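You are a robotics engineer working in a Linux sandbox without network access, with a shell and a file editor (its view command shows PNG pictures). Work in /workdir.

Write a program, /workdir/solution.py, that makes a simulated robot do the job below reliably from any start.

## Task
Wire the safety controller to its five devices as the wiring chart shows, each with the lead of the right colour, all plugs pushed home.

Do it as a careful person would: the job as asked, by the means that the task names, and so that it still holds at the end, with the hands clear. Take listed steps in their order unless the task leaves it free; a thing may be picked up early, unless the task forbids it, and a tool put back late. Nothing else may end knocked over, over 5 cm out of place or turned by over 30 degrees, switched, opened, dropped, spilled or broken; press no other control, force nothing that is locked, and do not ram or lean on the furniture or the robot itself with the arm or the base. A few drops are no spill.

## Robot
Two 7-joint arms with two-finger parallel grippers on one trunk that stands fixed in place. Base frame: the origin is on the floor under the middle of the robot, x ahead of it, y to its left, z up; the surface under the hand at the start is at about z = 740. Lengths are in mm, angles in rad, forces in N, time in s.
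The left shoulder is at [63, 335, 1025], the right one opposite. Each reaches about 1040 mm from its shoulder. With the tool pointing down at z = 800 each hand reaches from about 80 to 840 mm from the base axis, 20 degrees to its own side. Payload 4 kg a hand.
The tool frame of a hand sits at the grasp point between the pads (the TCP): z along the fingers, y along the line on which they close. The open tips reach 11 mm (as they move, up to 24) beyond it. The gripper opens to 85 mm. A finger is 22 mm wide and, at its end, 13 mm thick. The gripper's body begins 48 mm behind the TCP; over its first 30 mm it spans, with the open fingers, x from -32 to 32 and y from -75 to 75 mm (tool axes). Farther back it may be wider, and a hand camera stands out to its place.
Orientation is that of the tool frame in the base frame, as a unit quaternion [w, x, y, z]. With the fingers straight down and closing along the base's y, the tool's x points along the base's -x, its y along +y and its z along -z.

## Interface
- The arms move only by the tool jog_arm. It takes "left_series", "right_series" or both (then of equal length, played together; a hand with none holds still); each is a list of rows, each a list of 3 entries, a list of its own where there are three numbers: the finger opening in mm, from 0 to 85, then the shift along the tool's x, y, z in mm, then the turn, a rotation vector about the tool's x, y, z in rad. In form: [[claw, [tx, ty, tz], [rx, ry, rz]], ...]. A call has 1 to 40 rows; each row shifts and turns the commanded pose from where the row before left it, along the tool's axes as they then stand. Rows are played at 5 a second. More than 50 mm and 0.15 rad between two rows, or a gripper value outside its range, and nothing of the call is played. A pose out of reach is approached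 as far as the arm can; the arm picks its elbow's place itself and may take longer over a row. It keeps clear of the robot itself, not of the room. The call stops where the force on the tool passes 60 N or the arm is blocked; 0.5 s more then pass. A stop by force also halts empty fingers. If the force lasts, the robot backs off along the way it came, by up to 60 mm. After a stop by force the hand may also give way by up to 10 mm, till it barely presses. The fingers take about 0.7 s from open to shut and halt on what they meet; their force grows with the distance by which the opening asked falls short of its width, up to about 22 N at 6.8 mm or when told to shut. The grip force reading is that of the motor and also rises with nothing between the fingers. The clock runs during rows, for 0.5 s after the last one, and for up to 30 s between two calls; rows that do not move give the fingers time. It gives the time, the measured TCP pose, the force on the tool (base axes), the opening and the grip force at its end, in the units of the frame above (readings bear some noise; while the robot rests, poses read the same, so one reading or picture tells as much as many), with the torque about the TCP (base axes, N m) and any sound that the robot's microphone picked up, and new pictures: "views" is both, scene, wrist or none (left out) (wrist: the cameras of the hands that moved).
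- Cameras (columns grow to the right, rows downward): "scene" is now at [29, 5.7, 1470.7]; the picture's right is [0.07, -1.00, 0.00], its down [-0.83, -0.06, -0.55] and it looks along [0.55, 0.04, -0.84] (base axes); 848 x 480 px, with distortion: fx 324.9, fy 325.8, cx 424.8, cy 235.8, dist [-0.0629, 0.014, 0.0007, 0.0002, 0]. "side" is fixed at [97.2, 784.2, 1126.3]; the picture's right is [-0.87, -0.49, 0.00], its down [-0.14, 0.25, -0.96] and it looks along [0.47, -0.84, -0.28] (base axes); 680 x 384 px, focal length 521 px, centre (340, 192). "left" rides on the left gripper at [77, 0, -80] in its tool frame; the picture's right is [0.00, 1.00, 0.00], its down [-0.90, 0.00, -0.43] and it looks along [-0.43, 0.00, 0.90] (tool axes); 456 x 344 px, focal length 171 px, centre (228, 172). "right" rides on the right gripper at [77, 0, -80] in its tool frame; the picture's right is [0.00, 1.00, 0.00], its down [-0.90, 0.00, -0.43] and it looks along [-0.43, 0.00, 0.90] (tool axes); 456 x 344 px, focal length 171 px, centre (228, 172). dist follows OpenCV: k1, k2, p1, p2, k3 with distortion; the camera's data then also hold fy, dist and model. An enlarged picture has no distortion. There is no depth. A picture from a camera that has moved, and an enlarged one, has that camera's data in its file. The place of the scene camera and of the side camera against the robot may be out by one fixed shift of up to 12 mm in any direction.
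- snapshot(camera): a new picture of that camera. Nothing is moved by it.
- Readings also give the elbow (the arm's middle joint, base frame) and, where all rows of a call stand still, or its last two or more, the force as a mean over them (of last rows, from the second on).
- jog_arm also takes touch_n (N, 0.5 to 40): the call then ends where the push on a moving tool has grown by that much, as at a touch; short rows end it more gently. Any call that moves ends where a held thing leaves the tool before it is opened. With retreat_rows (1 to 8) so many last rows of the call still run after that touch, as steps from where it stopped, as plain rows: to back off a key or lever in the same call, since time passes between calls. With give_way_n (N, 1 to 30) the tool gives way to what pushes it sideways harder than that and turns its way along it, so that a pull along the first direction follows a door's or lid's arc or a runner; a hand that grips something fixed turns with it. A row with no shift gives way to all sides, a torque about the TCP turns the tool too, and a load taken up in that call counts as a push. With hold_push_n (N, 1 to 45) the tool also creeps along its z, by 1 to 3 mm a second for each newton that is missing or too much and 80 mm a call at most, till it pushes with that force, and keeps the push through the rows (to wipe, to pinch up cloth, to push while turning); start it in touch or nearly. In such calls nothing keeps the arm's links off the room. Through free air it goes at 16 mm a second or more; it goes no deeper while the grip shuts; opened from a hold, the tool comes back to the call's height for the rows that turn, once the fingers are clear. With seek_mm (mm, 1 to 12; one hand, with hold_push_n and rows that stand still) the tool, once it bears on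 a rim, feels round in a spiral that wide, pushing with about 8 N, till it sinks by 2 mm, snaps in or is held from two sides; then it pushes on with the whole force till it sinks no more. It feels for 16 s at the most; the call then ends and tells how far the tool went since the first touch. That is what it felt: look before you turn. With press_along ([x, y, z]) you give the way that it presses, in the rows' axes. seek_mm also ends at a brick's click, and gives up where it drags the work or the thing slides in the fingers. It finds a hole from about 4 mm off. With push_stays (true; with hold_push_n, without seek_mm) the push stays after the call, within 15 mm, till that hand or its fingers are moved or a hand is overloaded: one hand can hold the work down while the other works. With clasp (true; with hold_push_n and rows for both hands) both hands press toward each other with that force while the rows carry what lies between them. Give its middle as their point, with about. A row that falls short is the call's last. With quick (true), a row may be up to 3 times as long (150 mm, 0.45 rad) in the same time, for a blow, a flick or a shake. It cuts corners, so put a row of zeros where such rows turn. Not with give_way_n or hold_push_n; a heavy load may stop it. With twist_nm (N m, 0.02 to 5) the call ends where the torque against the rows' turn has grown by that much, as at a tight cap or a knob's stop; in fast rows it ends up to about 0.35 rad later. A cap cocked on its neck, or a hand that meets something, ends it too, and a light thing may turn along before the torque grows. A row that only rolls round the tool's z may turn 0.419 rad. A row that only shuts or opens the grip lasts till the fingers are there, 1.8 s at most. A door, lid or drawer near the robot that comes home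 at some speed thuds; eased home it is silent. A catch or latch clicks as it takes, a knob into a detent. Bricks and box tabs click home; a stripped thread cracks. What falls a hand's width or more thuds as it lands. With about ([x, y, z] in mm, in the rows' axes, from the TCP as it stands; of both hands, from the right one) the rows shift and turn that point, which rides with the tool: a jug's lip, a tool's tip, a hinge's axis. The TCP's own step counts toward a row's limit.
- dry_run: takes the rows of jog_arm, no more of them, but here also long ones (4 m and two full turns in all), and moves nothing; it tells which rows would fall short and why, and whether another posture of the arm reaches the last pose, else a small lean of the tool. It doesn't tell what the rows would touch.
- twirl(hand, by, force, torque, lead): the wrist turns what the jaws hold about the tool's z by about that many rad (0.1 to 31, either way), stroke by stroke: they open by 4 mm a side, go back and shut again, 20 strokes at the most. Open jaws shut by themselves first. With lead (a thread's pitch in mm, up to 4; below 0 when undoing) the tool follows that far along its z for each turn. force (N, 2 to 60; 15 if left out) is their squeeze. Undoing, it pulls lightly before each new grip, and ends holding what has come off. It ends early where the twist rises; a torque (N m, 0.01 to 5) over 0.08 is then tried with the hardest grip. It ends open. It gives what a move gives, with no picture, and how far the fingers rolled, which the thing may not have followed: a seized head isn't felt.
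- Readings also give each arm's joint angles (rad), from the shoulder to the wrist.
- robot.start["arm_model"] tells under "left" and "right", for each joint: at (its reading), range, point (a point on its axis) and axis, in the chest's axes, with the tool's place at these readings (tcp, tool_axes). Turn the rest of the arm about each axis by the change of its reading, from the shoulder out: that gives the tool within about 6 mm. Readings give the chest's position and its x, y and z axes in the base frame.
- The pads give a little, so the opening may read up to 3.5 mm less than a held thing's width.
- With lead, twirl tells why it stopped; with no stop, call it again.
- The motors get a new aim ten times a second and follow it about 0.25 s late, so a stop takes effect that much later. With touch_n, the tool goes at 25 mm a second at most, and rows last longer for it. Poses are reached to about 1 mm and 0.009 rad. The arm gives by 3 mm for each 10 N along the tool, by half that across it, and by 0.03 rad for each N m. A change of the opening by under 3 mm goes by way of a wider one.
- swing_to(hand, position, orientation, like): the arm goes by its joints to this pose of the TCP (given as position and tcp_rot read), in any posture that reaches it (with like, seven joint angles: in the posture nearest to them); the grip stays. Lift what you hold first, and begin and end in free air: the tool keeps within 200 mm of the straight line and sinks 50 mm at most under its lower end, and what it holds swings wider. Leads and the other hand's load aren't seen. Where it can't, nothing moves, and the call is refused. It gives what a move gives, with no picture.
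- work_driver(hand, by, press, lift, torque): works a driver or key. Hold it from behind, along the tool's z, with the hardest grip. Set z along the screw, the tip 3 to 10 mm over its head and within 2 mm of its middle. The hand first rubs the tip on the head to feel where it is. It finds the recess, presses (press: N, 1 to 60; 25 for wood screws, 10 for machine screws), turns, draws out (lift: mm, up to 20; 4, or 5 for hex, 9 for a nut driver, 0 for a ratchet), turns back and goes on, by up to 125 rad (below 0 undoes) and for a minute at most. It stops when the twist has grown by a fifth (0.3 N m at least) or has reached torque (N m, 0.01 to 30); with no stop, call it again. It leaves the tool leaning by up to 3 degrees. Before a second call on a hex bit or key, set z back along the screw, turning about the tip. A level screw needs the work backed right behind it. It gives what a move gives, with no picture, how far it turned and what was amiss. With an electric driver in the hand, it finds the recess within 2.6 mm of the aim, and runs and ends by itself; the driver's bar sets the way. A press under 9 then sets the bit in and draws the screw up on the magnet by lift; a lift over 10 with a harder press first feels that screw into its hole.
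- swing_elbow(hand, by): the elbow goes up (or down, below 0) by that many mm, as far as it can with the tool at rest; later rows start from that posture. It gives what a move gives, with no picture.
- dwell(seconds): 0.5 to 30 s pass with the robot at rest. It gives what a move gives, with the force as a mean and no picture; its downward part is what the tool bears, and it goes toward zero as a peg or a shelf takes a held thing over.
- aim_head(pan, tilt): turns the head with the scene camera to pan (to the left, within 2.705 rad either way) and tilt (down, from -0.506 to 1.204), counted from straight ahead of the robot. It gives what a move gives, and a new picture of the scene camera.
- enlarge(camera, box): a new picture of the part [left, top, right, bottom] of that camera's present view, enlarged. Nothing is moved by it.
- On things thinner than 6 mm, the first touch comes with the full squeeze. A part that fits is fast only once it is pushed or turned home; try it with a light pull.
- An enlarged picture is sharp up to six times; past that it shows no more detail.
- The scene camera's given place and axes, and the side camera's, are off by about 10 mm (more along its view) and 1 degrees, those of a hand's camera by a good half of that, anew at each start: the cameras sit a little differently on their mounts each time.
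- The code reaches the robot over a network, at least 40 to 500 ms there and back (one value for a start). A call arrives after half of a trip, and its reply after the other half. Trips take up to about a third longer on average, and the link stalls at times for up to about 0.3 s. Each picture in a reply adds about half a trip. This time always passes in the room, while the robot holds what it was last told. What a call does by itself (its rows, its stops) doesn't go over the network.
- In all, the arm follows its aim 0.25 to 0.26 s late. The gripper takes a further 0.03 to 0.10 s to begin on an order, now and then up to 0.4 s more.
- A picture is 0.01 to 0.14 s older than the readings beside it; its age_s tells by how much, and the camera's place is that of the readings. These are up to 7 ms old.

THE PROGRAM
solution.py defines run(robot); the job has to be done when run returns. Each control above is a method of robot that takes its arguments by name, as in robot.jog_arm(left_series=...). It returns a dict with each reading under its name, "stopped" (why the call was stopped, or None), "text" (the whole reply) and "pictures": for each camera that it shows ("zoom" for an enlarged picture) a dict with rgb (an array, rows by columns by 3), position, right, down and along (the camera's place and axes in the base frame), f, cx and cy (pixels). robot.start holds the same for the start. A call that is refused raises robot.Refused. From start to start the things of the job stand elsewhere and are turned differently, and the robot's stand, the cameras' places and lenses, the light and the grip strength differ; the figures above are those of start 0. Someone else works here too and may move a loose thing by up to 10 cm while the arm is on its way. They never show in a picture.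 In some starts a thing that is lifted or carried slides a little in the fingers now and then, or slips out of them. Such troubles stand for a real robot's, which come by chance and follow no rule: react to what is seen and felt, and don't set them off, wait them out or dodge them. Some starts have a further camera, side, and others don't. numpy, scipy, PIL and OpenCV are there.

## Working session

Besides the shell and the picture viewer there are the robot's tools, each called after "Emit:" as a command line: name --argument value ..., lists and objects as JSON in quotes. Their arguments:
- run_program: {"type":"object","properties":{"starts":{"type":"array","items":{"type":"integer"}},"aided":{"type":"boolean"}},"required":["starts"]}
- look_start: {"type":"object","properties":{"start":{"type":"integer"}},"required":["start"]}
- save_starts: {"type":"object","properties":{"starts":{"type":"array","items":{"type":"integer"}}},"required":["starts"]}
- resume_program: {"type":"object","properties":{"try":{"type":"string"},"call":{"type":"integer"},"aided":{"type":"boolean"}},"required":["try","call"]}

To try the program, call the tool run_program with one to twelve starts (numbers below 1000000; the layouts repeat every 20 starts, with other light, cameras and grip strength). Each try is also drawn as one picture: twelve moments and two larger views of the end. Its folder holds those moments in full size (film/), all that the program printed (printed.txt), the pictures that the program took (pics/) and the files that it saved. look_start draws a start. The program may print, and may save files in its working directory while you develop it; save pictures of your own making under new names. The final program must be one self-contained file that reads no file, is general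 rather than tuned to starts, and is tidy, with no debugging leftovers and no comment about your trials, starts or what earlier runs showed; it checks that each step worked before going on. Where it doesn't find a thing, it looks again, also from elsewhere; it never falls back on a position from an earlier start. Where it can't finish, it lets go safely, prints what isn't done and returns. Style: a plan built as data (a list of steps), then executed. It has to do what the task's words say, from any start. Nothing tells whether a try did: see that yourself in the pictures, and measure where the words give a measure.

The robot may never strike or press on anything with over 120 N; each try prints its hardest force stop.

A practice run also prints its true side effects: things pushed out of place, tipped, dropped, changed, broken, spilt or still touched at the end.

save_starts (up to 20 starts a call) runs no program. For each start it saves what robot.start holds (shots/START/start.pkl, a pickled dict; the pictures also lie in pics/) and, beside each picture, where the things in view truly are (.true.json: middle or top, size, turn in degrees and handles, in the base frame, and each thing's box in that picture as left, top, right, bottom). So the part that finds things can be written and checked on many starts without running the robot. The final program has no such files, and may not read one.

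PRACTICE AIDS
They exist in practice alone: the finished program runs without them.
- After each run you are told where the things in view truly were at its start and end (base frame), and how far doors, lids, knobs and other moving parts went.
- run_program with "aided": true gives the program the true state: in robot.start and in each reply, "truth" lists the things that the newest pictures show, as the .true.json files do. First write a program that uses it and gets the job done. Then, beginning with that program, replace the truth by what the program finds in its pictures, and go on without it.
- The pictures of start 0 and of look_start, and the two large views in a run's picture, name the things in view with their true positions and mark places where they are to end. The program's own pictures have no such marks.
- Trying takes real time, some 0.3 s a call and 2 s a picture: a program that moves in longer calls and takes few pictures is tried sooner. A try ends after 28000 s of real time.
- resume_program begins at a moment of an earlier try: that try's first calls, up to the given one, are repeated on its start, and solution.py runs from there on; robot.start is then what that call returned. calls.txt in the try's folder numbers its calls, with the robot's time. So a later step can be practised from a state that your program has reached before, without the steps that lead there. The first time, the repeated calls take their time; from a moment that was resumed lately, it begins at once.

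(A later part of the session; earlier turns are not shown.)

```bash
cd /workdir && cat src/a_head.py src/b_rail.py src/c_leads.py
```

```text
"""Wire the safety controller to its five devices as the wiring chart shows.

Lengths are in mm, angles in rad, forces in N. The rail frame has its origin in
the mouth of the middle port, x into the sockets, y to the left and z up.
"""
from collections import namedtuple
from contextlib import suppress
from itertools import combinations, permutations, product

import cv2
import numpy as np
from scipy.ndimage import map_coordinates, median_filter
from scipy.optimize import least_squares, linear_sum_assignment
from scipy.spatial.distance import cdist
from scipy.spatial.transform import Rotation

# The rail: where its ten sockets sit along it, from the left.
SOCKET_Y = np.array([235.0, 155, 72, 36, 0, -36, -72, -155, -235, -315])
PORTS = (2, 3, 4, 5, 6)
DEVICES = (0, 1, 7, 8, 9)
DARK_FACES = (0, 9)
TABLE_Z = 740.0
SOCKET_HEIGHT = 50.0

# A plug, along its axis from its middle.
PLUG_HALF = 8.0
NOSE_TIP = 28.0
GRIP_AT = -4.0
SEATED_AT = -15.5

UP = np.array([0.0, 0.0, 1.0])
FINGERS_DOWN = np.diag([-1.0, 1.0, -1.0])
SIDES = {"left": 1, "right": -1}


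class Trouble(Exception):
    """A step did not work out."""


class NotFound(Trouble):
    """A thing was looked for everywhere."""


class Slipped(Trouble):
    """A thing that was well held left the fingers."""


def turn(vector):
    return Rotation.from_rotvec(vector).as_matrix()


def turn_between(a, b):
    return Rotation.from_matrix(a.T @ b).as_rotvec()


def heading(yaw):
    return np.array([np.cos(yaw), np.sin(yaw), 0.0])


def wrapped(angle):
    return (angle + np.pi) % (2 * np.pi) - np.pi


def tool_axes(yaw, pitch):
    """The tool pointing down and tipped forward by pitch, facing along yaw."""
    return turn([0, 0, yaw]) @ turn([0, -pitch, 0]) @ FINGERS_DOWN


class Rail:
    """The pose of the rail that carries the controller and the devices."""

    def __init__(self, pose):
        self.pose = np.array(pose, float)
        self.origin, self.yaw = self.pose[:3], self.pose[3]
        self.axes = turn([0, 0, self.yaw])
        self.table = self.origin[2] - SOCKET_HEIGHT

    def point(self, x, y, z):
        return self.origin + np.stack(np.broadcast_arrays(x, y, z), -1) @ self.axes.T

    def local(self, points):
        return (points - self.origin) @ self.axes

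    def socket(self, k):
        return self.point(0.0, SOCKET_Y[k], 0.0)

    def corners(self, xs, ys, zs):
        return self.point(*np.array(list(product(xs, ys, zs)), float).T)


class View:
    """A picture, and its camera as shifted and turned on its mount by `error`."""

    def __init__(self, picture, error=np.zeros(6)):
        axes = np.column_stack([picture[k] for k in ("right", "down", "along")])
        self.picture, self.rgb = picture, picture["rgb"]
        self.position = np.asarray(picture["position"]) + axes @ error[:3]
        self.axes = axes @ turn(error[3:])
        self.f = np.array([picture["f"], picture.get("fy", picture["f"])])
        self.centre = np.array([picture["cx"], picture["cy"]])
        self.k1, self.k2 = picture.get("dist", (0.0, 0.0))[:2]
        self.size = np.array(self.rgb.shape[1::-1])

    def _bulge(self, xy):
        r2 = np.minimum((xy ** 2).sum(-1, keepdims=True), 4.0)
        return 1 + self.k1 * r2 + self.k2 * r2 ** 2

    def project(self, points):
        d = (points - self.position) @ self.axes
        xy = d[..., :2] / np.maximum(d[..., 2:], 1.0)
        return xy * self._bulge(xy) * self.f + self.centre

    def hit(self, pixel, z):
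        """Where the ray through a pixel meets the level z."""
        xy = seen = (np.asarray(pixel) - self.centre) / self.f
        for _ in range(5):
            xy = seen / self._bulge(xy)
        ray = self.axes @ np.append(xy, 1.0)
        return self.position + ray * (z - self.position[2]) / ray[2]

    def shows(self, points, margin=0):
        uv = self.project(points)
        return ((uv > margin) & (uv < self.size - margin)).all(-1)

    def sample(self, grid):
        """The colours at a two-dimensional grid of points."""
        uv = (self.project(grid) - 0.5).astype(np.float32)
        return cv2.remap(self.rgb, uv[..., 0], uv[..., 1], cv2.INTER_LINEAR, borderMode=cv2.BORDER_REPLICATE)


# ---------------------------------------------------------------- the rail and the cameras

FACE_SCALE = 3
CAMERAS = ("scene", "left", "right")
MOUNT_SPREAD = np.array([[10, 10, 15, 0.02, 0.02, 0.02]] + [[6, 6, 12, 0.01, 0.01, 0.01]] * 2)


def round_pattern(radius, bright):
    steps = np.arange(-radius * FACE_SCALE, radius * FACE_SCALE + 1) / FACE_SCALE
    pattern = bright(np.hypot(*np.meshgrid(steps, steps))).astype(np.float32)
    return cv2.GaussianBlur(pattern, (0, 0), 0.6 * FACE_SCALE, borderType=cv2.BORDER_REPLICATE)


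HOLE = round_pattern(7, lambda r: r > 4.7)
RING = round_pattern(12, lambda r: (r > 7.2) & (r < 9.7))


def face_picture(view, rail, y, z, half_width, half_height, scale=FACE_SCALE):
    """A grey picture of the devices' front around (y, z), as seen square on."""
    ys = y - np.arange(-half_width * scale, half_width * scale + 1) / scale
    zs = z - np.arange(-half_height * scale, half_height * scale + 1) / scale
    return view.sample(rail.point(0.0, *np.meshgrid(ys, zs)))[..., :2].mean(-1).astype(np.float32)


def pattern_match(view, rail, pattern, y, z, half_width, half_height):
    radius = len(pattern) // 2 // FACE_SCALE
    picture = face_picture(view, rail, y, z, half_width + radius, half_height + radius)
    return cv2.matchTemplate(picture, pattern, cv2.TM_CCOEFF_NORMED)


def summit(score):
    """The best score, and its (y, z) from the middle of the map."""
    i, j = np.add(np.unravel_index(score[1:-1, 1:-1].argmax(), np.subtract(score.shape, 2)), 1)
    fine = [np.clip((a - c) / min(2 * (a - 2 * b + c), -1e-6), -0.5, 0.5)
            for a, b, c in (score[i, j - 1:j + 2], score[i - 1:i + 2, j])]
    return score[i, j], ((np.array(score.shape[::-1]) - 1) / 2 - [j, i] - fine) / FACE_SCALE


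def controller_guess(view):
    """A rough rail pose from the largest yellow patch, or None."""
    hue, saturation, value = cv2.split(cv2.cvtColor(view.rgb, cv2.COLOR_RGB2HSV))
    mask = ((hue > 14) & (hue < 38) & (saturation > 110) & (value > 35)).astype(np.uint8)
    mask = cv2.morphologyEx(mask, cv2.MORPH_CLOSE, np.ones((3, 3)))
    mask = cv2.morphologyEx(mask, cv2.MORPH_OPEN, np.ones((7, 7)))
    count, labels, stats, middles = cv2.connectedComponentsWithStats(mask)
    if count < 2:
        return None
    best = 1 + stats[1:, cv2.CC_STAT_AREA].argmax()
    level = TABLE_Z + 75
    outline = np.array([view.hit(p, level)[:2] for p in cv2.convexHull(cv2.findNonZero(
        (labels == best).astype(np.uint8)))[:, 0]], np.float32)
    box = cv2.boxPoints(cv2.minAreaRect(outline))
    side = max(box[1] - box[0], box[2] - box[1], key=np.linalg.norm)
    if not 150 < np.linalg.norm(side) < 270:
        return None
    yaw = np.arctan(-side[0] / side[1])
    middle = view.hit(middles[best], level) - 22 * heading(yaw)
    return Rail([middle[0], middle[1], TABLE_Z + SOCKET_HEIGHT, yaw])


def socket_row_shift(view, rail, reach=60):
    """How far (x, y, z) the whole row of sockets is seen from where it was expected."""
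    best = []
    width = 2 * reach * FACE_SCALE + 1
    starts = ((SOCKET_Y[1] - SOCKET_Y[1:-1]) * FACE_SCALE).astype(int)
    middle, half = (SOCKET_Y[1] + SOCKET_Y[-2]) / 2, (SOCKET_Y[1] - SOCKET_Y[-2]) / 2
    for depth in range(-54, 55, 6):
        moved = Rail([*rail.point(depth, 0.0, 0.0), rail.yaw])
        score = np.clip(pattern_match(view, moved, HOLE, middle, 0, half + reach, reach), 0, 1) ** 3
        score = cv2.GaussianBlur(cv2.dilate(score, np.ones((11, 11))), (0, 0), 3)
        total, shift = summit(sum(score[:, s:s + width] for s in starts))
        best.append((total, depth, *shift))
    return np.array(max(best)[1:])


def sockets_seen(view, rail, reach):
    """{socket: pixel} for the empty sockets found within reach of their expected place."""
    found = {}
    for k, y in enumerate(SOCKET_Y):
        if view.shows(rail.socket(k), 12):
            pattern, least = (RING, 0.72) if k in DARK_FACES else (HOLE, 0.82)
            score, offset = summit(pattern_match(view, rail, pattern, y, 0.0, reach, reach))
            if score > least:
                found[k] = view.project(rail.point(0.0, y + offset[0], offset[1]))
    return found


class Survey:
    """Fits the rail's pose and the cameras' mounting errors to the sockets seen in many pictures."""

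    def __init__(self, rail):
        self.rail = rail
        self.errors = np.zeros((len(CAMERAS), 6))
        self.shots = []
        self.misfit = 0.0

    def view(self, camera, picture):
        return View(picture, self.errors[CAMERAS.index(camera)])

    def sightings(self, camera):
        return [len(found) for name, _, found in self.shots if name == camera]

    def add(self, camera, picture):
        view, rail = self.view(camera, picture), self.rail
        if not self.sightings(camera):
            rail = Rail([*rail.point(*socket_row_shift(view, rail)), rail.yaw])
        found = sockets_seen(view, rail, 9)
        if len(found) >= (2 if self.sightings(camera) else 7):
            self.shots.append((camera, picture, found))
            self._fit()

    def polish(self):
        self.shots = [(camera, picture, sockets_seen(self.view(camera, picture), self.rail, 3))
                      for camera, picture, _ in self.shots]
        self.shots = [shot for shot in self.shots if shot[2]]
        self._fit()

    def _misses(self, x):
        rail, errors = Rail(x[:4]), x[4:].reshape(-1, 6)
        misses = []
        for camera, picture, found in self.shots:
            view = View(picture, errors[CAMERAS.index(camera)])
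            points = rail.point(0.0, SOCKET_Y[list(found)], 0.0)
            mm = np.linalg.norm(points - view.position, axis=1, keepdims=True) / view.f
            misses.append(((view.project(points) - list(found.values())) * mm).ravel()
                          / (0.6 if camera == "scene" else 0.3))
        return np.concatenate(misses)

    def _fit(self):
        def cost(x):
            height = (x[2] - TABLE_Z - SOCKET_HEIGHT) / 1.0
            return np.concatenate([self._misses(x), x[4:] / MOUNT_SPREAD.ravel(), [height]])

        scale = np.concatenate([[1, 1, 1, 0.005], MOUNT_SPREAD.ravel() / 5])
        x = least_squares(cost, np.concatenate([self.rail.pose, self.errors.ravel()]), loss="soft_l1",
                          x_scale=scale, ftol=1e-5, max_nfev=40).x
        self.rail, self.errors = Rail(x[:4]), x[4:].reshape(-1, 6)
        self.misfit = np.median(np.abs(self._misses(x)))


# ---------------------------------------------------------------- the leads

# Hue, its leeway and the least strength of each colour, in log colour against the table's grey.
HUES = {"red": (-0.45, 0.42, 0.4), "yellow": (0.40, 0.42, 0.45), "green": (1.85, 0.55, 0.17), "blue": (3.21, 0.5, 0.33)}
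COLOURS = (*HUES, "white")
LYING = PLUG_HALF - SOCKET_HEIGHT
CABLE_LENGTH = 440.0
CABLE_STEP = 5.0

# Points on a plug's outline: along, across, outward normal, half the height of the edge there, weight.
OUTLINE = np.array(
    [(s, side * 8.0, 0, side, 5.5, 1.0) for side in (-1, 1) for s in np.arange(-14.5, 9, 2.5)]
    + [(-17.5, side * 6.0, -0.9, side * 0.44, 5.0, 1.5) for side in (-1, 1)]
    + [(11.0, side * 6.5, 0.8, side * 0.6, 5.0, 1.0) for side in (-1, 1)]
    + [(12.0, t, 1, 0, 5.0, 0.7) for t in (-3, 0, 3)]
    + [(s, side * (9.0 + 0.2 * s), -0.2, side * 0.98, 1.0, 1.0) for side in (-1, 1) for s in (-21.5, -24, -26.5)]
    + [(s, side * 2.6, 0, side, 0.5, 0.7) for side in (-1, 1) for s in range(-31, -44, -3)])
NOSE = np.array([(s, side * 4.0, 0, side, 1.0, 1.0) for side in (-1, 1) for s in (20, 23, 26)]
                + [(NOSE_TIP, t, 1, 0, 3.0, 1.0) for t in (-2, 0, 2)])
INSIDE = np.array([(s, t) for s in range(-14, 10, 3) for t in (-5, 0, 5)], float)

Plug = namedtuple("Plug", "colour place yaw score")


def disc(size):
    return cv2.getStructuringElement(cv2.MORPH_ELLIPSE, (size, size))


def blurred(picture, sigma):
    return cv2.GaussianBlur(picture, (0, 0), sigma)


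def placed(shape, place, yaw):
    """The points of a flat shape, turned by yaw and moved to place; both may be arrays."""
    c, s = np.cos(yaw)[..., None], np.sin(yaw)[..., None]
    return np.asarray(place)[..., None, :] + np.stack(
        [c * shape[..., 0] - s * shape[..., 1], s * shape[..., 0] + c * shape[..., 1]], -1)


def slopes(picture):
    """The gradient, levelled off at one."""
    slope = np.array(np.gradient(blurred(picture, 0.7)))
    return slope / np.hypot(np.hypot(*slope), 1.0)


def log_colour(rgb):
    """Brightness and the two axes of colour, on a log scale."""
    r, g, b = np.moveaxis(np.log(rgb + np.float32(6)), -1, 0)
    return (r + g + b) / 3, np.stack([(r - b) / 2 ** 0.5, (2 * g - r - b) / 6 ** 0.5], -1)


def standing_out(light, size):
    """How much brighter than their surroundings things under that size are; near the top of the scale less is asked."""
    ridge = cv2.morphologyEx(light, cv2.MORPH_TOPHAT, disc(size))
    return ridge / (0.8 * (np.log(261.0) - light + ridge)).clip(0.04, 0.15)


def colour_shares(tint):
    """For each of the four strong colours, a map from 0 to 1 of where it is."""
    strength, hue = np.hypot(tint[..., 0], tint[..., 1]), np.arctan2(tint[..., 1], tint[..., 0])
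    return {name: np.clip(strength / least - 0.5, 0, 1) * (np.abs(wrapped(hue - middle)) < leeway)
            for name, (middle, leeway, least) in HUES.items()}


class Ground:
    """A plan view of one level of the rail frame, one pixel to the mm, and the leads in it."""

    def __init__(self, views, rail, xs, ys, level=LYING):
        self.corner = np.array([xs[0], ys[0]], float)
        self.eye = rail.local(views[0].position) - [0, 0, level]
        x, y = np.meshgrid(np.arange(*xs), np.arange(*ys), indexing="ij")
        grid = rail.point(x, y, level)
        rgb, self.seen = views[0].sample(grid).astype(np.float32), views[0].shows(grid, 1)
        for view in views[1:]:
            more, shown = view.sample(grid).astype(np.float32), view.shows(grid, 1)
            both, new = shown & self.seen, shown & ~self.seen
            rgb[new] = more[new] * np.median((rgb[both] + 1) / (more[both] + 1), axis=0)
            self.seen |= shown
        light, tint = log_colour(blurred(rgb, 0.6))
        tint -= np.median(tint[self.seen & (x < -20)][::7], axis=0)
        self.share = {name: share * self.seen for name, share in colour_shares(tint).items()}
        self.coloured = np.max(list(self.share.values()), axis=0)
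        plain = self.seen & (cv2.dilate(self.coloured, disc(3)) < 0.5)
        pale = light / 0.12 + tint[..., 0] / 0.05
        around = median_filter(pale[1::3, 1::3], footprint=np.indices((21, 21)).prod(0) % 2, mode="mirror")
        pale = np.maximum(pale - cv2.resize(around, pale.shape[::-1]), (rgb.min(-1) - 215) / 20).clip(0, 1) * plain
        self.cable = {**self.share, "white": pale * (standing_out(light, 9) - 0.2).clip(0, 1)}
        self.share["white"] = pale * standing_out(light, 27).clip(0, 1)
        self.relief = slopes(light / 0.03)
        self.rgb = rgb  # DEV

    def at(self, picture, points):
        index = np.moveaxis(points - self.corner, -1, 0)
        return map_coordinates(picture, index, order=1, mode="constant", output=np.float32)

    def foreign(self, colour):
        """Where the leads of the other colours are."""
        return np.max([there for name, there in self.cable.items() if name != colour], axis=0)

    def stroke(self, points, width):
        """A mask of the line through the points."""
        pixels = (points - self.corner)[:, ::-1].round().astype(np.int32)
        return cv2.polylines(np.zeros(self.seen.shape, np.uint8), [pixels], False, 1, width) > 0

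    def _slope(self, colour):
        return self.relief if colour == "white" else slopes(self.share[colour] / 0.08)

    def _edges(self, outline, slope, hidden, poses):
        """How well the picture's slopes point into an outline, and how far each of its points is hidden."""
        place, yaw = poses[..., :2], poses[..., 2]
        normals = placed(outline[:, 2:4], np.zeros(2), yaw)
        slant = (place - self.eye[:2])[..., None, :] / self.eye[2]
        points = placed(outline[:, :2], place, yaw)
        points += normals * (np.abs((normals * slant).sum(-1)) * outline[:, 4])[..., None]
        return (-self.at(slope[0], points) * normals[..., 0] - self.at(slope[1], points) * normals[..., 1],
                self.at(hidden, points))

    def plugs(self, colour, near=None, reach=0.0):
        """The likely plugs of a colour, best first."""
        slope, foreign = self._slope(colour), self.foreign(colour)
        hidden = cv2.dilate(foreign, disc(3))
        filled = np.maximum(self.share[colour], 0.7 * cv2.dilate(foreign, disc(5)))
        own = self.share[colour]
        own_cable = blurred(self.cable[colour], 1.0)
        cable = np.maximum(own_cable, 0.5 * foreign)

        def credit(place, yaw):
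            """One, if a cable leaves the tail, none runs on from the front, and no colour lends its edge to white."""
            behind = self.at(cable, self._follow(cable, place, yaw, -NOSE_TIP, 50.0)[1:])
            ahead = self.at(own_cable, self._follow(own_cable, place, yaw, 12.0, 35.0)[1:])
            lent = self.at(hidden, placed(OUTLINE, place, yaw)).mean() * (colour == "white")
            return min(1.0, 0.4 + np.sort(behind)[:6].mean()) * (1 - 0.4 * np.sort(ahead)[2]) * (1 - 1.3 * lent)

        def score(poses):
            body, covered = self._edges(OUTLINE, slope, hidden, poses)
            body = np.average(np.maximum(body, 1.4 * covered - 1), -1, OUTLINE[:, 5])
            nose = np.abs(self._edges(NOSE, self.relief, hidden, poses)[0]).mean(-1)
            inside = placed(INSIDE, poses[..., :2], poses[..., 2])
            return (0.8 * body + 0.2 * nose) * np.minimum(self.at(filled, inside).mean(-1),
                                                          2 * self.at(own, inside).mean(-1))

        blobs = blurred(filled, 3.5) + 0.3 * blurred(own, 3.5)
        peaks = np.argwhere((blobs > 0.9) & (blobs >= cv2.dilate(blobs, np.ones((9, 9)))))
        seeds = []
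        for seed in peaks[np.argsort(-blobs[tuple(peaks.T)])] + self.corner:
            if ((seed[0] < -15 if near is None else np.linalg.norm(seed - near) < reach)
                    and all(np.linalg.norm(seed - other) > 10 for other in seeds)):
                seeds.append(seed)
        found = []
        for seed in seeds[:14]:
            yaws = np.arange(-np.pi, np.pi, np.pi / 18)
            places = placed(np.array(list(product((-6.0, -2, 2, 6, 10, 14), (-7, -4, -1.3, 1.3, 4, 7)))), seed, yaws)
            poses = np.dstack([places, np.broadcast_to(yaws[:, None], places.shape[:2])]).reshape(-1, 3)
            scores = score(poses)
            forward = np.cos(poses[:, 2] - poses[scores.argmax(), 2])
            for way in (forward > 0, forward < 0):
                pose = poses[way][scores[way].argmax()]
                for step in (2.0, 1.0, 1.0, 0.5, 0.25):
                    tries = pose + step * np.array(list(product((-1, 0, 1), repeat=3))) * [1, 1, 0.04]
                    fits = score(tries)
                    pose = tries[fits.argmax()]
                if fits.max() > 0.3:
                    found.append(Plug(colour, pose[:2], wrapped(pose[2]), fits.max() * credit(pose[:2], pose[2])))
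        kept = []
        for plug in sorted(found, key=lambda plug: -plug.score):
            body = placed(INSIDE, plug.place, plug.yaw)
            if all(cdist(body, placed(INSIDE, other.place, other.yaw)).min() > 3 for other in kept):
                kept.append(plug)
        return kept

    def _white_ends(self):
        """Rough places of the white plugs, going only by where a long stretch of their cable ends in the open."""
        _, labels, stats, _ = cv2.connectedComponentsWithStats((self.cable["white"] > 0.5).astype(np.uint8))
        long = ((np.hypot(stats[:, 2], stats[:, 3]) > 70)[labels] & (labels > 0)).astype(np.float32)
        outward = -np.array(np.gradient(np.log(blurred(long, 8.0) + 1e-3)))
        tips, taken = np.hypot(*outward) * long, np.maximum(long, cv2.dilate(self.coloured, disc(5)))
        for i, j in np.argwhere((tips > 0.07) & (tips >= cv2.dilate(tips, disc(31)))):
            yaw = np.arctan2(outward[1, i, j], outward[0, i, j])
            place = self.corner + (i, j) + 20 * heading(yaw)[:2]
            if -320 < place[0] < -25 and self.at(taken, placed(INSIDE, place, yaw)).mean() < 0.1:
                yield Plug("white", place, yaw, self.at(np.hypot(*self.relief), placed(OUTLINE, place, yaw)).mean())

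    def rough_plugs(self, colour):
        """The likely plugs of a colour, best first, with those whose outline is lost in glare."""
        plugs = self.plugs(colour)
        kept = [plug for plug in plugs if plug.score > 0.55]
        ends = sorted(self._white_ends(), key=lambda plug: -plug.score) if colour == "white" else []
        for more, apart in ((ends, 45), (plugs[len(kept):], 22)):
            for plug in more:
                if all(np.linalg.norm(plug.place - other.place) > apart for other in kept):
                    kept.append(plug)
        return kept

    def plug_in_socket(self, colour, socket):
        """How far a plug of this colour stands out from its home in the socket; None if there is none."""
        out = np.arange(-5.0, 16.0, 0.5)
        poses = np.column_stack(np.broadcast_arrays(SEATED_AT - out, SOCKET_Y[socket], 0.0))
        fits = np.average(self._edges(OUTLINE, self._slope(colour), self.coloured, poses)[0], -1, OUTLINE[:, 5])
        return out[fits.argmax()] if fits.max() > 0.3 else None

    def _follow(self, cable, place, yaw, start, length):
        """The likeliest course of a cable that leads away from a plug, from `start` along its axis on."""
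        paths = (place + start * heading(yaw)[:2])[None, None]
        yaws, scores = np.array([yaw + np.pi * (start < 0)]), np.zeros(1)
        bends = np.linspace(-0.3, 0.3, 9)
        for _ in range(int(length / CABLE_STEP)):
            yaws = yaws[:, None] + bends
            ends = paths[:, -1:] + CABLE_STEP * np.stack([np.cos(yaws), np.sin(yaws)], -1)
            scores = scores[:, None] + self.at(cable, ends) - 4 * bends ** 2
            best = np.unravel_index(np.argsort(-scores, axis=None)[:150], scores.shape)
            paths, yaws, scores = np.concatenate([paths[best[0]], ends[best][:, None]], 1), yaws[best], scores[best]
        return paths[0]

    def trace(self, plug, length):
        """Points along the cable, from the plug's tail on, as far as it can be followed."""
        cable = np.maximum(blurred(self.cable[plug.colour], 1.0), 0.5 * self.foreign(plug.colour))
        path = self._follow(cable, plug.place, plug.yaw, -NOSE_TIP, length)
        lost = np.convolve(self.at(cable, path) < 0.25, np.ones(3), "valid") >= 3
        return path[:max(lost.argmax(), 6)] if lost.any() else path
```

```bash
cd /workdir && cat src/e_hand.py src/f_holds.py src/f_order.py
```

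```text
# ---------------------------------------------------------------- the hands

ELBOW_OUT = [-0.9, 0.6, -1.5, 1.7, 0.6, 1.45, 2.3]
PARK = np.array([330.0, 460.0, 1080.0])
OPEN = 85.0
SHOULDER = np.array([63.0, 335.0, 1025.0])
WRIST_BEHIND_TCP = 310.0
WRIST_REACH = 722.0
FINGER_TIP = 24.0
FINGER_HALF_WIDTH = 11.0
# The gripper along the tool's z: z, extent on the camera's side, extent on the other side, half its span.
HULL = np.array([(-140, 100, 48, 76), (-62, 100, 38, 76), (-48, 34, 34, 72), (-32, 20, 20, 49),
                 (-15, 14, 14, 35), (FINGER_TIP, 11, 11, 26)])


def leeway(side, points, yaw, pitch):
    """By how many mm an arm can do better than put its tool there; below zero it can't."""
    yaw = yaw * SIDES[side] + 0 * points[..., 0]
    offset = points * [1, SIDES[side], 1] - SHOULDER
    fingers = np.stack([np.sin(pitch) * np.cos(yaw), np.sin(pitch) * np.sin(yaw), 0 * yaw - np.cos(pitch)], -1)
    inmost = np.maximum(-1.0, np.arctan2(offset[..., 1], offset[..., 0]) - 0.7)
    return np.minimum(WRIST_REACH - np.linalg.norm(offset - WRIST_BEHIND_TCP * fingers, axis=-1),
                      150 * np.minimum(yaw - inmost, 2.9 - yaw))


def clashes(position, axes, solids, margin=4.0):
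    """Whether any of the solid points lies within the gripper."""
    x, y, z = ((solids - position) @ axes).T
    behind, ahead, span = (np.interp(z, HULL[:, 0], extent) + margin for extent in HULL[:, 1:].T)
    return bool(((z < FINGER_TIP) & (x < behind) & (-x < ahead) & (np.abs(y) < span)).any())


class Hand:
    """One arm. `aim` and `aim_axes` are where its tool would rest with no load on it."""

    def __init__(self, robot, side):
        self.robot, self.side = robot, side
        self.reply = robot.start
        self.aim, self.aim_axes = self.position, self.axes
        self.opening = min(self.width, OPEN)
        self.parked = False

    @property
    def position(self):
        return np.array(self.reply[f"{self.side}_position"], float)

    @property
    def axes(self):
        return Rotation.from_quat(np.roll(self.reply[f"{self.side}_tcp_rot"], -1)).as_matrix()

    @property
    def width(self):
        return self.reply[f"{self.side}_width"]

    @property
    def force(self):
        return np.array(self.reply[f"{self.side}_ft_force"], float)

    def rows(self, path, step, turn_step):
        """Rows that lead from the present aim through the poses of the path."""
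        rows, position, axes = [], self.aim, self.aim_axes
        for goal, goal_axes in path:
            shift, spin = goal - position, turn_between(axes, goal_axes)
            count = int(np.ceil(max(1, np.linalg.norm(shift) / step, np.linalg.norm(spin) / turn_step)))
            for i in range(count):
                now = axes @ turn(spin * i / count)
                rows.append([float(self.opening), (now.T @ shift / count).tolist(), (spin / count).tolist()])
            position, axes = goal, goal_axes
        return rows

    def still(self, count):
        return [[float(self.opening), [0.0] * 3, [0.0] * 3]] * count

    def reaches(self, path):
        rows = self.rows(path, 150, 0.8)[:40]
        text = self.robot.dry_run(**{f"{self.side}_series": rows})["text"]
        log('  dry', self.side, text[:150])  # DEV
        return text.startswith("every")

    def play(self, rows, **options):
        """Plays rows; returns why they were stopped, or None."""
        self.parked = False
        for first in range(0, len(rows), 40):
            self.reply = self.robot.jog_arm(**{f"{self.side}_series": rows[first:first + 40]}, **options)
            log('     ', self.side, 't', self.reply['clock'], 'p', self.position, 'F', self.reply[self.side + '_ft_force'], 'w', self.width, self.reply['stopped'], [l for l in self.reply['text'].split('\n') if l.startswith('heard')], options.get('touch_n', ''))  # DEV
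            if self.reply["stopped"]:
                self.aim, self.aim_axes = self.position, self.axes
                return self.reply["stopped"]
        return None

    def follow(self, path, step=40, rest=0, **options):
        rows = self.rows(path, step, min(0.12, step / 150)) + self.still(rest)
        self.aim, self.aim_axes = path[-1]
        return self.play(rows, **options)

    def move(self, position, axes=None, **options):
        return self.follow([(position, self.aim_axes if axes is None else axes)], **options)

    def travel(self, position, axes=None, **options):
        """A move through free air that has to arrive."""
        for _ in range(3):
            stopped = self.move(position, axes, **options)
            if not stopped:
                return
            if "left the tool" not in stopped:
                break
        raise Trouble(f"the {self.side} hand was stopped: {stopped}")

    def grip(self, opening):
        self.opening = opening
        self.play(self.still(4))

    def press(self, way, force, rows, **options):
        """Plays rows while pushing that way; returns whether a plug was heard to snap in."""
        self.play(rows, hold_push_n=force, press_along=(self.aim_axes.T @ way).tolist(), **options)
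        self.aim, self.aim_axes = self.position, self.axes
        return any(line.startswith("heard") and "snap" in line for line in self.reply["text"].splitlines())

    def withdraw(self, opening, way, distance):
        """Lets go and backs off, giving slack to any cable that rides on the fingers; ends with them shut and empty."""
        goal = self.aim + distance * way
        for _ in range(6):
            if self.opening != opening:
                self.grip(opening)
            stopped = self.move(goal, step=15, rest=3, touch_n=3)
            pull = self.force * [1, 1, 0]
            if stopped or np.linalg.norm(self.force) > 2.2:
                before = self.aim
                self.move(before + 30 * pull / max(np.linalg.norm(pull), 1.5), step=10, touch_n=5)
                goal = goal + self.aim - before
                continue
            self.grip(0.0)
            if self.width < 1.0:
                return
            opening, goal = opening + 8, goal + 20 * way
        raise Trouble(f"a cable clings to the {self.side} hand")

    def park(self):
        """Takes the hand out of the head's view, with the elbow out so that the wrist can turn both ways."""
        if self.parked:
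            return
        position, axes = PARK * [1, SIDES[self.side], 1], tool_axes(0.2 * SIDES[self.side], 0.0)
        self.travel(position, axes)
        orientation = np.roll(Rotation.from_matrix(axes).as_quat(), 1)
        try:
            self.reply = self.robot.swing_to(hand=self.side, position=position.tolist(),
                                             orientation=orientation.tolist(), like=ELBOW_OUT)
        except self.robot.Refused:
            self.aim, self.aim_axes = self.position, self.axes
        self.parked = True


# ---------------------------------------------------------------- where to take hold

# How a part of a lead is gripped: the tool's pitch, the opening, the tips' height while still shut, the widths held.
Grip = namedtuple("Grip", "pitch opening entry widths")
BY_PLUG = Grip(0.25, 26.0, 18.5, (14.0, 18.0))
BY_NOSE = Grip(0.05, 20.0, 18.5, (4.0, 18.0))
BY_CABLE = Grip(0.05, 16.0, 11.0, (1.5, 7.5))

Hold = namedtuple("Hold", "cost grip place yaw gap")
# A hand takes hold and draws the lead along the table to `end`; then it carries the plug on or lets go.
Way = namedtuple("Way", "cost side hold end plug_place carries")

# Discs that have to be free: along, across, radius.
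OVER_PLUG = np.array([(-38, 0, 6), (-28, 0, 8), (-18, 0, 12), (-8, 0, 16), (0, 0, 16), (10, 0, 12), (24, 0, 8)], float)
ON_PLUG = np.array([(s, 0, 5) for s in range(-26, 27, 4)], float)
SHUT_FINGERS = np.array([(-3, 0, 15), (3, 0, 15)], float)
CARRY_HEIGHTS = (120.0, 160.0)
LOW_CARRY = 90.0


def open_fingers(grip):
    return np.array([(s, side * (grip.opening / 2 + 6.5), 8) for s in (-5, 5) for side in (-1, 1)])


def tool_pose(rail, hold):
    """Where the tool stands to grip there, with the finger tips hold.gap above the table."""
    axes, pitch = tool_axes(rail.yaw + hold.yaw, hold.grip.pitch), hold.grip.pitch
    depth = FINGER_TIP - (PLUG_HALF - hold.gap - FINGER_HALF_WIDTH * np.sin(pitch)) / np.cos(pitch)
    return rail.point(*hold.place, LYING) - depth * axes[:, 2], axes


def carrying_leeway(rail, side, place, yaw, goal):
    """An arm's leeway for lifting a plug that lies so and taking it to the goal."""
    lifted = rail.point(place[..., 0] - 15, place[..., 1], 80.0)
    seated = rail.point(SEATED_AT, goal.y, 20.0)
    return np.minimum(leeway(side, lifted, rail.yaw + yaw, BY_PLUG.pitch),
                      leeway(side, seated, rail.yaw, BY_PLUG.pitch))


class Spot:
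    """A loose plug seen from above, and the room that everything else leaves around it."""

    def __init__(self, ground, plug, rail, seated, failures):
        self.ground, self.plug, self.rail, self.failures = ground, plug, rail, failures
        self.cable = ground.trace(plug, 190.0)
        own = self._body(plug, 23) | ground.stroke(self.cable, 11)
        there = {name: cv2.morphologyEx((share > 0.5).astype(np.uint8), cv2.MORPH_OPEN, disc(3)) > 0
                 for name, share in ground.cable.items()}
        noses = np.zeros_like(own)
        for other in (other for colour in COLOURS for other in ground.plugs(colour, plug.place, 150.0)):
            if other.score > 0.45 and np.linalg.norm(other.place - plug.place) > 10:
                there["white"] |= self._body(other, 16) & (other.colour == "white")
                noses |= self._body(other, 9, (12, 24))
        there["white"] &= ~self._body(plug, 23)
        there[plug.colour] &= ~own
        anything = np.any([noses, *there.values()], axis=0)
        plugs = (cv2.morphologyEx(anything.astype(np.uint8), cv2.MORPH_OPEN, disc(13)) > 0) | noses
        hanging = np.any([there[name] & (name in seated.values()) for name in there], axis=0)
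        self.room, self.room_from_plugs, self.room_from_hanging = (
            cv2.distanceTransform((~taken & ground.seen).astype(np.uint8), cv2.DIST_L2, 5)
            for taken in (anything, plugs, hanging))
        self.threaded = ground.at(self.room_from_hanging, self.cable[:20]).min() < 4
        self.anchors = [(SEATED_AT - NOSE_TIP, SOCKET_Y[k]) for k, name in seated.items() if name == plug.colour]
        self.solids = np.concatenate(
            [rail.corners([-4], np.arange(-370, 300, 15), np.arange(-50, 85, 15))]
            + [rail.corners([-52, -40, -25, -10], SOCKET_Y[k] + np.array([-6, 6]), [-8, 8]) for k in seated])

    def _body(self, plug, width, ends=(-20, 22)):
        return self.ground.stroke(placed(np.outer(ends, [1.0, 0.0]), plug.place, plug.yaw), width)

    def _crowding(self, room, discs, place, yaw, margin=0.0):
        """How deep anything reaches into the discs."""
        return (discs[:, 2] + margin - self.ground.at(room, placed(discs, place, yaw))).max(-1).clip(0)

    def _tried(self, place):
        return sum(8 * np.exp(-((place - failed) ** 2).sum(-1) / 14 ** 2) for failed in self.failures)

    def _plug_hold(self):
        place, yaw = self.plug.place + GRIP_AT * heading(self.plug.yaw)[:2], self.plug.yaw
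        pads = open_fingers(BY_PLUG)
        cost = (2 * self._crowding(self.room_from_hanging, SHUT_FINGERS, place, yaw)
                + 3 * self._crowding(self.room_from_plugs, pads, place, yaw)
                + 2 * self._crowding(self.room, ON_PLUG[3:-5], self.plug.place, yaw))
        gap = 6.5 if self._crowding(self.room, pads, place, yaw) > 0 else 1.5
        return Hold(cost + self._tried(place), BY_PLUG, place, yaw, gap)

    def _thin_holds(self):
        """Holds that only serve to shift the plug: by its nose, and all along its cable."""
        holds = [Hold(4.0, BY_NOSE, self.plug.place + (NOSE_TIP - 2) * heading(self.plug.yaw)[:2], self.plug.yaw, 1.5)]
        for i in range(3, len(self.cable) - 2, 2):
            dx, dy = self.cable[i - 2] - self.cable[i + 2]
            holds.append(Hold(1 + 0.15 * (i - 3), BY_CABLE, self.cable[i], np.arctan2(dy, dx), 0.5))
        return [hold._replace(cost=hold.cost + self._tried(hold.place)
                              + 2 * self._crowding(self.room, SHUT_FINGERS, hold.place, hold.yaw)
                              + self._crowding(self.room, open_fingers(hold.grip), hold.place, hold.yaw))
                for hold in holds]

    def _fits(self, hold):
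        return not clashes(*tool_pose(self.rail, hold), self.solids)

    def ways(self, goal, shifts):
        """The ways to get the plug to the goal or to a better place, cheapest first, after so many shifts."""
        body, plug = self._plug_hold(), self.plug
        cost = (body.cost + self._crowding(self.room_from_hanging, OVER_PLUG, plug.place, plug.yaw)
                + self._crowding(self.room, ON_PLUG, plug.place, plug.yaw))
        spare = {side: carrying_leeway(self.rail, side, plug.place, plug.yaw, goal) for side in SIDES}
        ways = [Way(cost + np.exp(-spare[side] / 30), side, body, body, plug.place, True) for side in SIDES
                if spare[side] > -15 and self._fits(body)]
        holds = [body, *self._thin_holds()]
        holds += [hold._replace(yaw=wrapped(hold.yaw + np.pi)) for hold in holds]
        for (hold, carries), side in product([(body, True)] + [(hold, False) for hold in holds], SIDES):
            if self._leeway(side, hold, hold.place, hold.yaw) > 0 and self._fits(hold):
                ways += self._drawn(hold, side, goal, carries, shifts)
        return sorted(ways, key=lambda way: way.cost)

    def _leeway(self, side, hold, place, yaw):
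        return leeway(side, self.rail.point(place[..., 0], place[..., 1], 30.0), self.rail.yaw + yaw, hold.grip.pitch)

    def _drawn(self, hold, side, goal, carries, shifts):
        """The best way to draw the lead from this hold. A lead that is let go springs part of the way back."""
        lever = self.plug.place - hold.place
        slack = max(0.0, np.linalg.norm(lever) - 50) / 100
        spins = np.clip(-self.plug.yaw * np.array([0, 0.5, 1]), -2.0, 2.0) if slack < 0.3 else [0.0]
        moves = np.array(list(product(range(-130, 51, 10), range(-120, 121, 10), spins)))
        step, spin = moves[:, :2], moves[:, 2]
        length = np.linalg.norm(step, axis=1)
        arms = [side] if carries else SIDES

        def plug_place(part):
            return placed(lever[None], hold.place + part * step, part * spin)[:, 0]

        def awkward(part):
            place, yaw = plug_place(part), self.plug.yaw + part * spin
            spare = np.max([carrying_leeway(self.rail, arm, place, yaw, goal) for arm in arms], 0)
            cost = 0.7 * self._crowding(self.room, OVER_PLUG, place, yaw, 4.0 if carries else 9.0)
            cost += 0.2 * (20 - spare).clip(0, 200) + 30 * (np.abs(yaw) - np.pi / 2).clip(0)
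            if not carries:
                x, y = place.T
                cost += 0.15 * (x + 95).clip(0) + 0.3 * (-270 - x).clip(0) + 0.15 * (np.abs(y + 40) - 400).clip(0)
            return cost

        trailing = -heading(np.arctan2(lever[1], lever[0]))[:2]
        astray = np.linalg.norm(step - (step @ trailing).clip(0)[:, None] * trailing, axis=1)
        track = hold.place + np.linspace(0.2, 1, 12)[:, None] * step[:, None]
        clearance = np.minimum.accumulate(self.ground.at(self.room_from_hanging, track), axis=-1)
        cost = (hold.cost + 0.3 * abs(hold.yaw) + 0.015 * length + np.abs(spin)
                + 0.25 * slack * astray + self._tried(plug_place(1.0))
                + 0.5 * (14 - clearance[:, -1]).clip(0) + 0.3 * length * (clearance < 8).mean(-1)
                + 0.5 * (18 - self.ground.at(self.room_from_plugs, track).min(-1)).clip(0))
        for anchor in self.anchors:
            tether = CABLE_LENGTH + NOSE_TIP - np.linalg.norm(lever) - 90
            cost += 0.5 * (np.linalg.norm(hold.place + step - anchor, axis=1) - tether).clip(0)
        if carries:
            cost += 1 + awkward(1.0)
        else:
            cost += (2 + 2 * shifts + 0.75 * awkward(1.0) + 0.25 * awkward(0.6)
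                     + 0.15 * (min(35 + 30 * shifts, 120) - length - 30 * np.abs(spin)).clip(0))
        useful = (length + 50 * np.abs(spin) > 9) & (self._leeway(side, hold, hold.place + step, hold.yaw + spin) > 0)
        for i in np.flatnonzero(useful)[np.argsort(cost[useful])][:20]:
            passed = [hold._replace(place=hold.place + part * step[i], yaw=hold.yaw + part * spin[i])
                      for part in (1.0, 0.7, 0.35)]
            if all(map(self._fits, passed)):
                return [Way(cost[i], side, hold, passed[0], plug_place(1.0)[i], carries)]
        return []


# ---------------------------------------------------------------- in which order

# Where a plug is to go: into a socket or, with none, onto the table; and whether it is its lead's left plug.
Goal = namedtuple("Goal", "socket y leftmost")
# A loose lead: its plugs' places from the left, points all along it, and its cable as followed from each plug.
Lying = namedtuple("Lying", "plugs line halves")

# A plug that is carried farther than this from its fellow tows it along.
SPAN = 305.0
PLUG_SPACING = 60.0
# Beyond the ends of the rail there is room for one lead each: the limits for its inner plug.
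BAYS = ((310.0, 345.0), (-395.0, -430.0))
BAY_X = -120.0


def places_from_left(plugs):
    return np.array(sorted((plug.place for plug in plugs), key=lambda place: -place[1])).reshape(-1, 2)


def lying(ground, plugs):
    places = places_from_left(plugs)
    halves = [ground.trace(plug, CABLE_LENGTH / 2 + 15) for plug in plugs]
    return Lying(places, np.concatenate([places, *halves]), halves)


def socket_goals(lead, plugs):
    """The left plug goes left and the right one right, so that the lead stays untwisted; the longer way comes first."""
    goals = [Goal(socket, SOCKET_Y[socket], bool(socket == min(lead.sockets))) for socket in sorted(lead.sockets)]
    return goals[::-1] if plugs[:, 1].sum() > SOCKET_Y[list(lead.sockets)].sum() else goals


def bay_goals(inner):
    """The outer plug goes first."""
    return [Goal(None, inner + np.sign(inner) * PLUG_SPACING, bool(inner > 0)), Goal(None, inner, bool(inner < 0))]


def towed(y, carried_to):
    return np.clip(y, carried_to - SPAN, carried_to + SPAN)


def towing_goal(plugs, goal, finished):
    """How far beyond its goal a plug has to be carried to tow its fellow out from beneath the finished leads."""
    way = 1 if goal.leftmost else -1
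    own, fellow = way * plugs[::way, 1]
    spans = [np.sort(way * SOCKET_Y[list(lead.sockets)]) for lead in finished]
    edges = [high for low, high in spans if low - 30 < towed(fellow, way * goal.y) < high + 30]
    if edges and own > max(edges) - 20 and max(edges) + 40 + SPAN < way * goal.y + 125:
        return way * (max(edges) + 40 + SPAN)
    return None


def depth_within(outline, place):
    """How far a place lies inside a closed outline; below zero it lies outside."""
    return cv2.pointPolygonTest(outline.astype(np.float32), tuple(map(float, place)), True)


def finished_shape(lead):
    """Roughly where a lead hangs once both its plugs are in."""
    a, b = SOCKET_Y[list(lead.sockets)]
    bulge = 4 / 3 * np.sqrt(max(205 ** 2 - (a - b) ** 2 / 4, 0.0))
    t = np.linspace(0, 1, 60)
    loop = np.column_stack([SEATED_AT - NOSE_TIP - 3 * bulge * t * (1 - t), a + (b - a) * t * t * (3 - 2 * t)])
    return np.concatenate([[(50, a)], loop, [(50, b)]])


def cover(first, later, plugs):
    """How badly a finished lead gets in the way of a later one whose plugs lie so."""
    harm, goals = 0.0, socket_goals(later, plugs)
    for goal in goals if len(plugs) else ():
        x, y = plugs[0 if goal.leftmost else -1]
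        depth = depth_within(finished_shape(first), (x, y if goal is goals[0] else towed(y, goals[0].y)))
        winds_round = not min(first.sockets) < goal.socket < max(first.sockets)
        harm += max(np.exp(-(depth / 28) ** 2), (depth > 0) * (0.6 + 0.4 * winds_round))
    return harm


class Sorting:
    """Chooses the leads to set aside and the order of wiring, so that no plug has to come from beneath a cable."""

    def __init__(self, leads, loose, ground):
        self.leads, self.loose = leads, loose
        firmness = {pair: self._beneath(ground, *pair) for pair in permutations(leads, 2)}
        # Of two woven leads, the one that is on top near the plugs slides out of the other.
        self.beneath = {pair: firm * (0.3 if firmness[pair[::-1]] > firm else 1.0) for pair, firm in firmness.items()}

    def _beneath(self, ground, lower, upper):
        """From 0 to 1, how firmly one lead lies beneath another: loops that cross far from the plugs slide apart."""
        on_top = cv2.dilate(ground.cable[upper.colour], disc(9 if upper.colour == "white" else 1))
        others, firmness = ground.foreign(upper.colour), 0.0
        for half in self.loose[lower].halves if len(self.loose[upper].plugs) else ():
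            points = np.concatenate([np.linspace(a, b, 5, endpoint=False) for a, b in zip(half, half[1:])])
            hidden = (ground.at(on_top, points) > 0.6) & (ground.at(others, points) < 0.3)
            crossings = points[np.convolve(hidden, np.ones(5), "same") >= 3]
            from_plugs = sum(cdist(crossings, self.loose[lead].plugs).min(1) for lead in (lower, upper))
            firmness = np.interp(from_plugs, (190, 380), (1.0, 0.2)).max(initial=firmness)
        return firmness

    def _hook(self, lower, upper, ys):
        """How likely a lead that is taken to these places is to drag along one that lies on it."""
        if not self.beneath[lower, upper]:
            return 0.0
        own, other = self.loose[lower], self.loose[upper]
        loop = cv2.convexHull(own.line.astype(np.float32))
        swept = [own.plugs[:, 1].mean(), *ys]
        crosses = min(swept) - 30 < other.plugs[:, 1].mean() < max(swept) + 30
        caught = max(depth_within(loop, place) for place in other.plugs) > 0
        return self.beneath[lower, upper] * (2.5 if crosses or caught else 0.8)

    def _bay_choices(self, nearest, farthest):
        """No lead, or any that belongs on this side and can be laid in this bay, with the place for its inner plug."""
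        yield {}
        way = np.sign(nearest)
        for lead, own in self.loose.items():
            others = [other for other in self.loose.values() if other is not own]
            plugs = np.concatenate([other.plugs[:, 1] for other in others])
            lines = np.concatenate([other.line[:, 1] for other in others])
            past_plugs, past_cables = (way * plugs).max(initial=0) + 60, (way * lines).max(initial=0) + 45
            inner = max(past_plugs, min(past_cables, way * farthest), way * nearest)
            if len(own.plugs) < 2 or way * SOCKET_Y[list(lead.sockets)].sum() < 0 or inner > way * farthest:
                continue
            fellow = own.plugs[-1 if way > 0 else 0, 1]
            landing = towed(fellow, way * (inner + PLUG_SPACING))
            in_the_way = abs(landing - fellow) > 20 and (way * (plugs - landing) > -30) & (way * (plugs - landing) < 45)
            if 30 < inner - way * fellow < SPAN + 90 and not np.any(in_the_way):
                yield {lead: way * inner}

    def _best_order(self, aside):
        def plugs(lead):
            if lead in aside:
                return np.array(sorted(((BAY_X, goal.y) for goal in bay_goals(aside[lead])), reverse=True))
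            return self.loose[lead].plugs

        harms = {(first, later): cover(first, later, plugs(later)) for first, later in permutations(self.leads, 2)}
        for first, later in harms:
            if first not in aside and later not in aside:
                harms[first, later] += self._hook(first, later, SOCKET_Y[list(first.sockets)])
        moving = sum(1.0 + sum(self._hook(lead, other, [y]) for other in self.leads if other is not lead)
                     for lead, y in aside.items())
        return min((moving + sum(harms[pair] for pair in combinations(order, 2)), order)
                   for order in permutations(self.leads))

    def order(self):
        return self._best_order({})[1]

    def aside(self):
        """{lead: the place of its inner plug} for the leads that had better be laid in the bays."""
        choices = [{**left, **right} for left, right in product(*(self._bay_choices(*bay) for bay in BAYS))]
        return min(choices, key=lambda aside: self._best_order(aside)[0])
```

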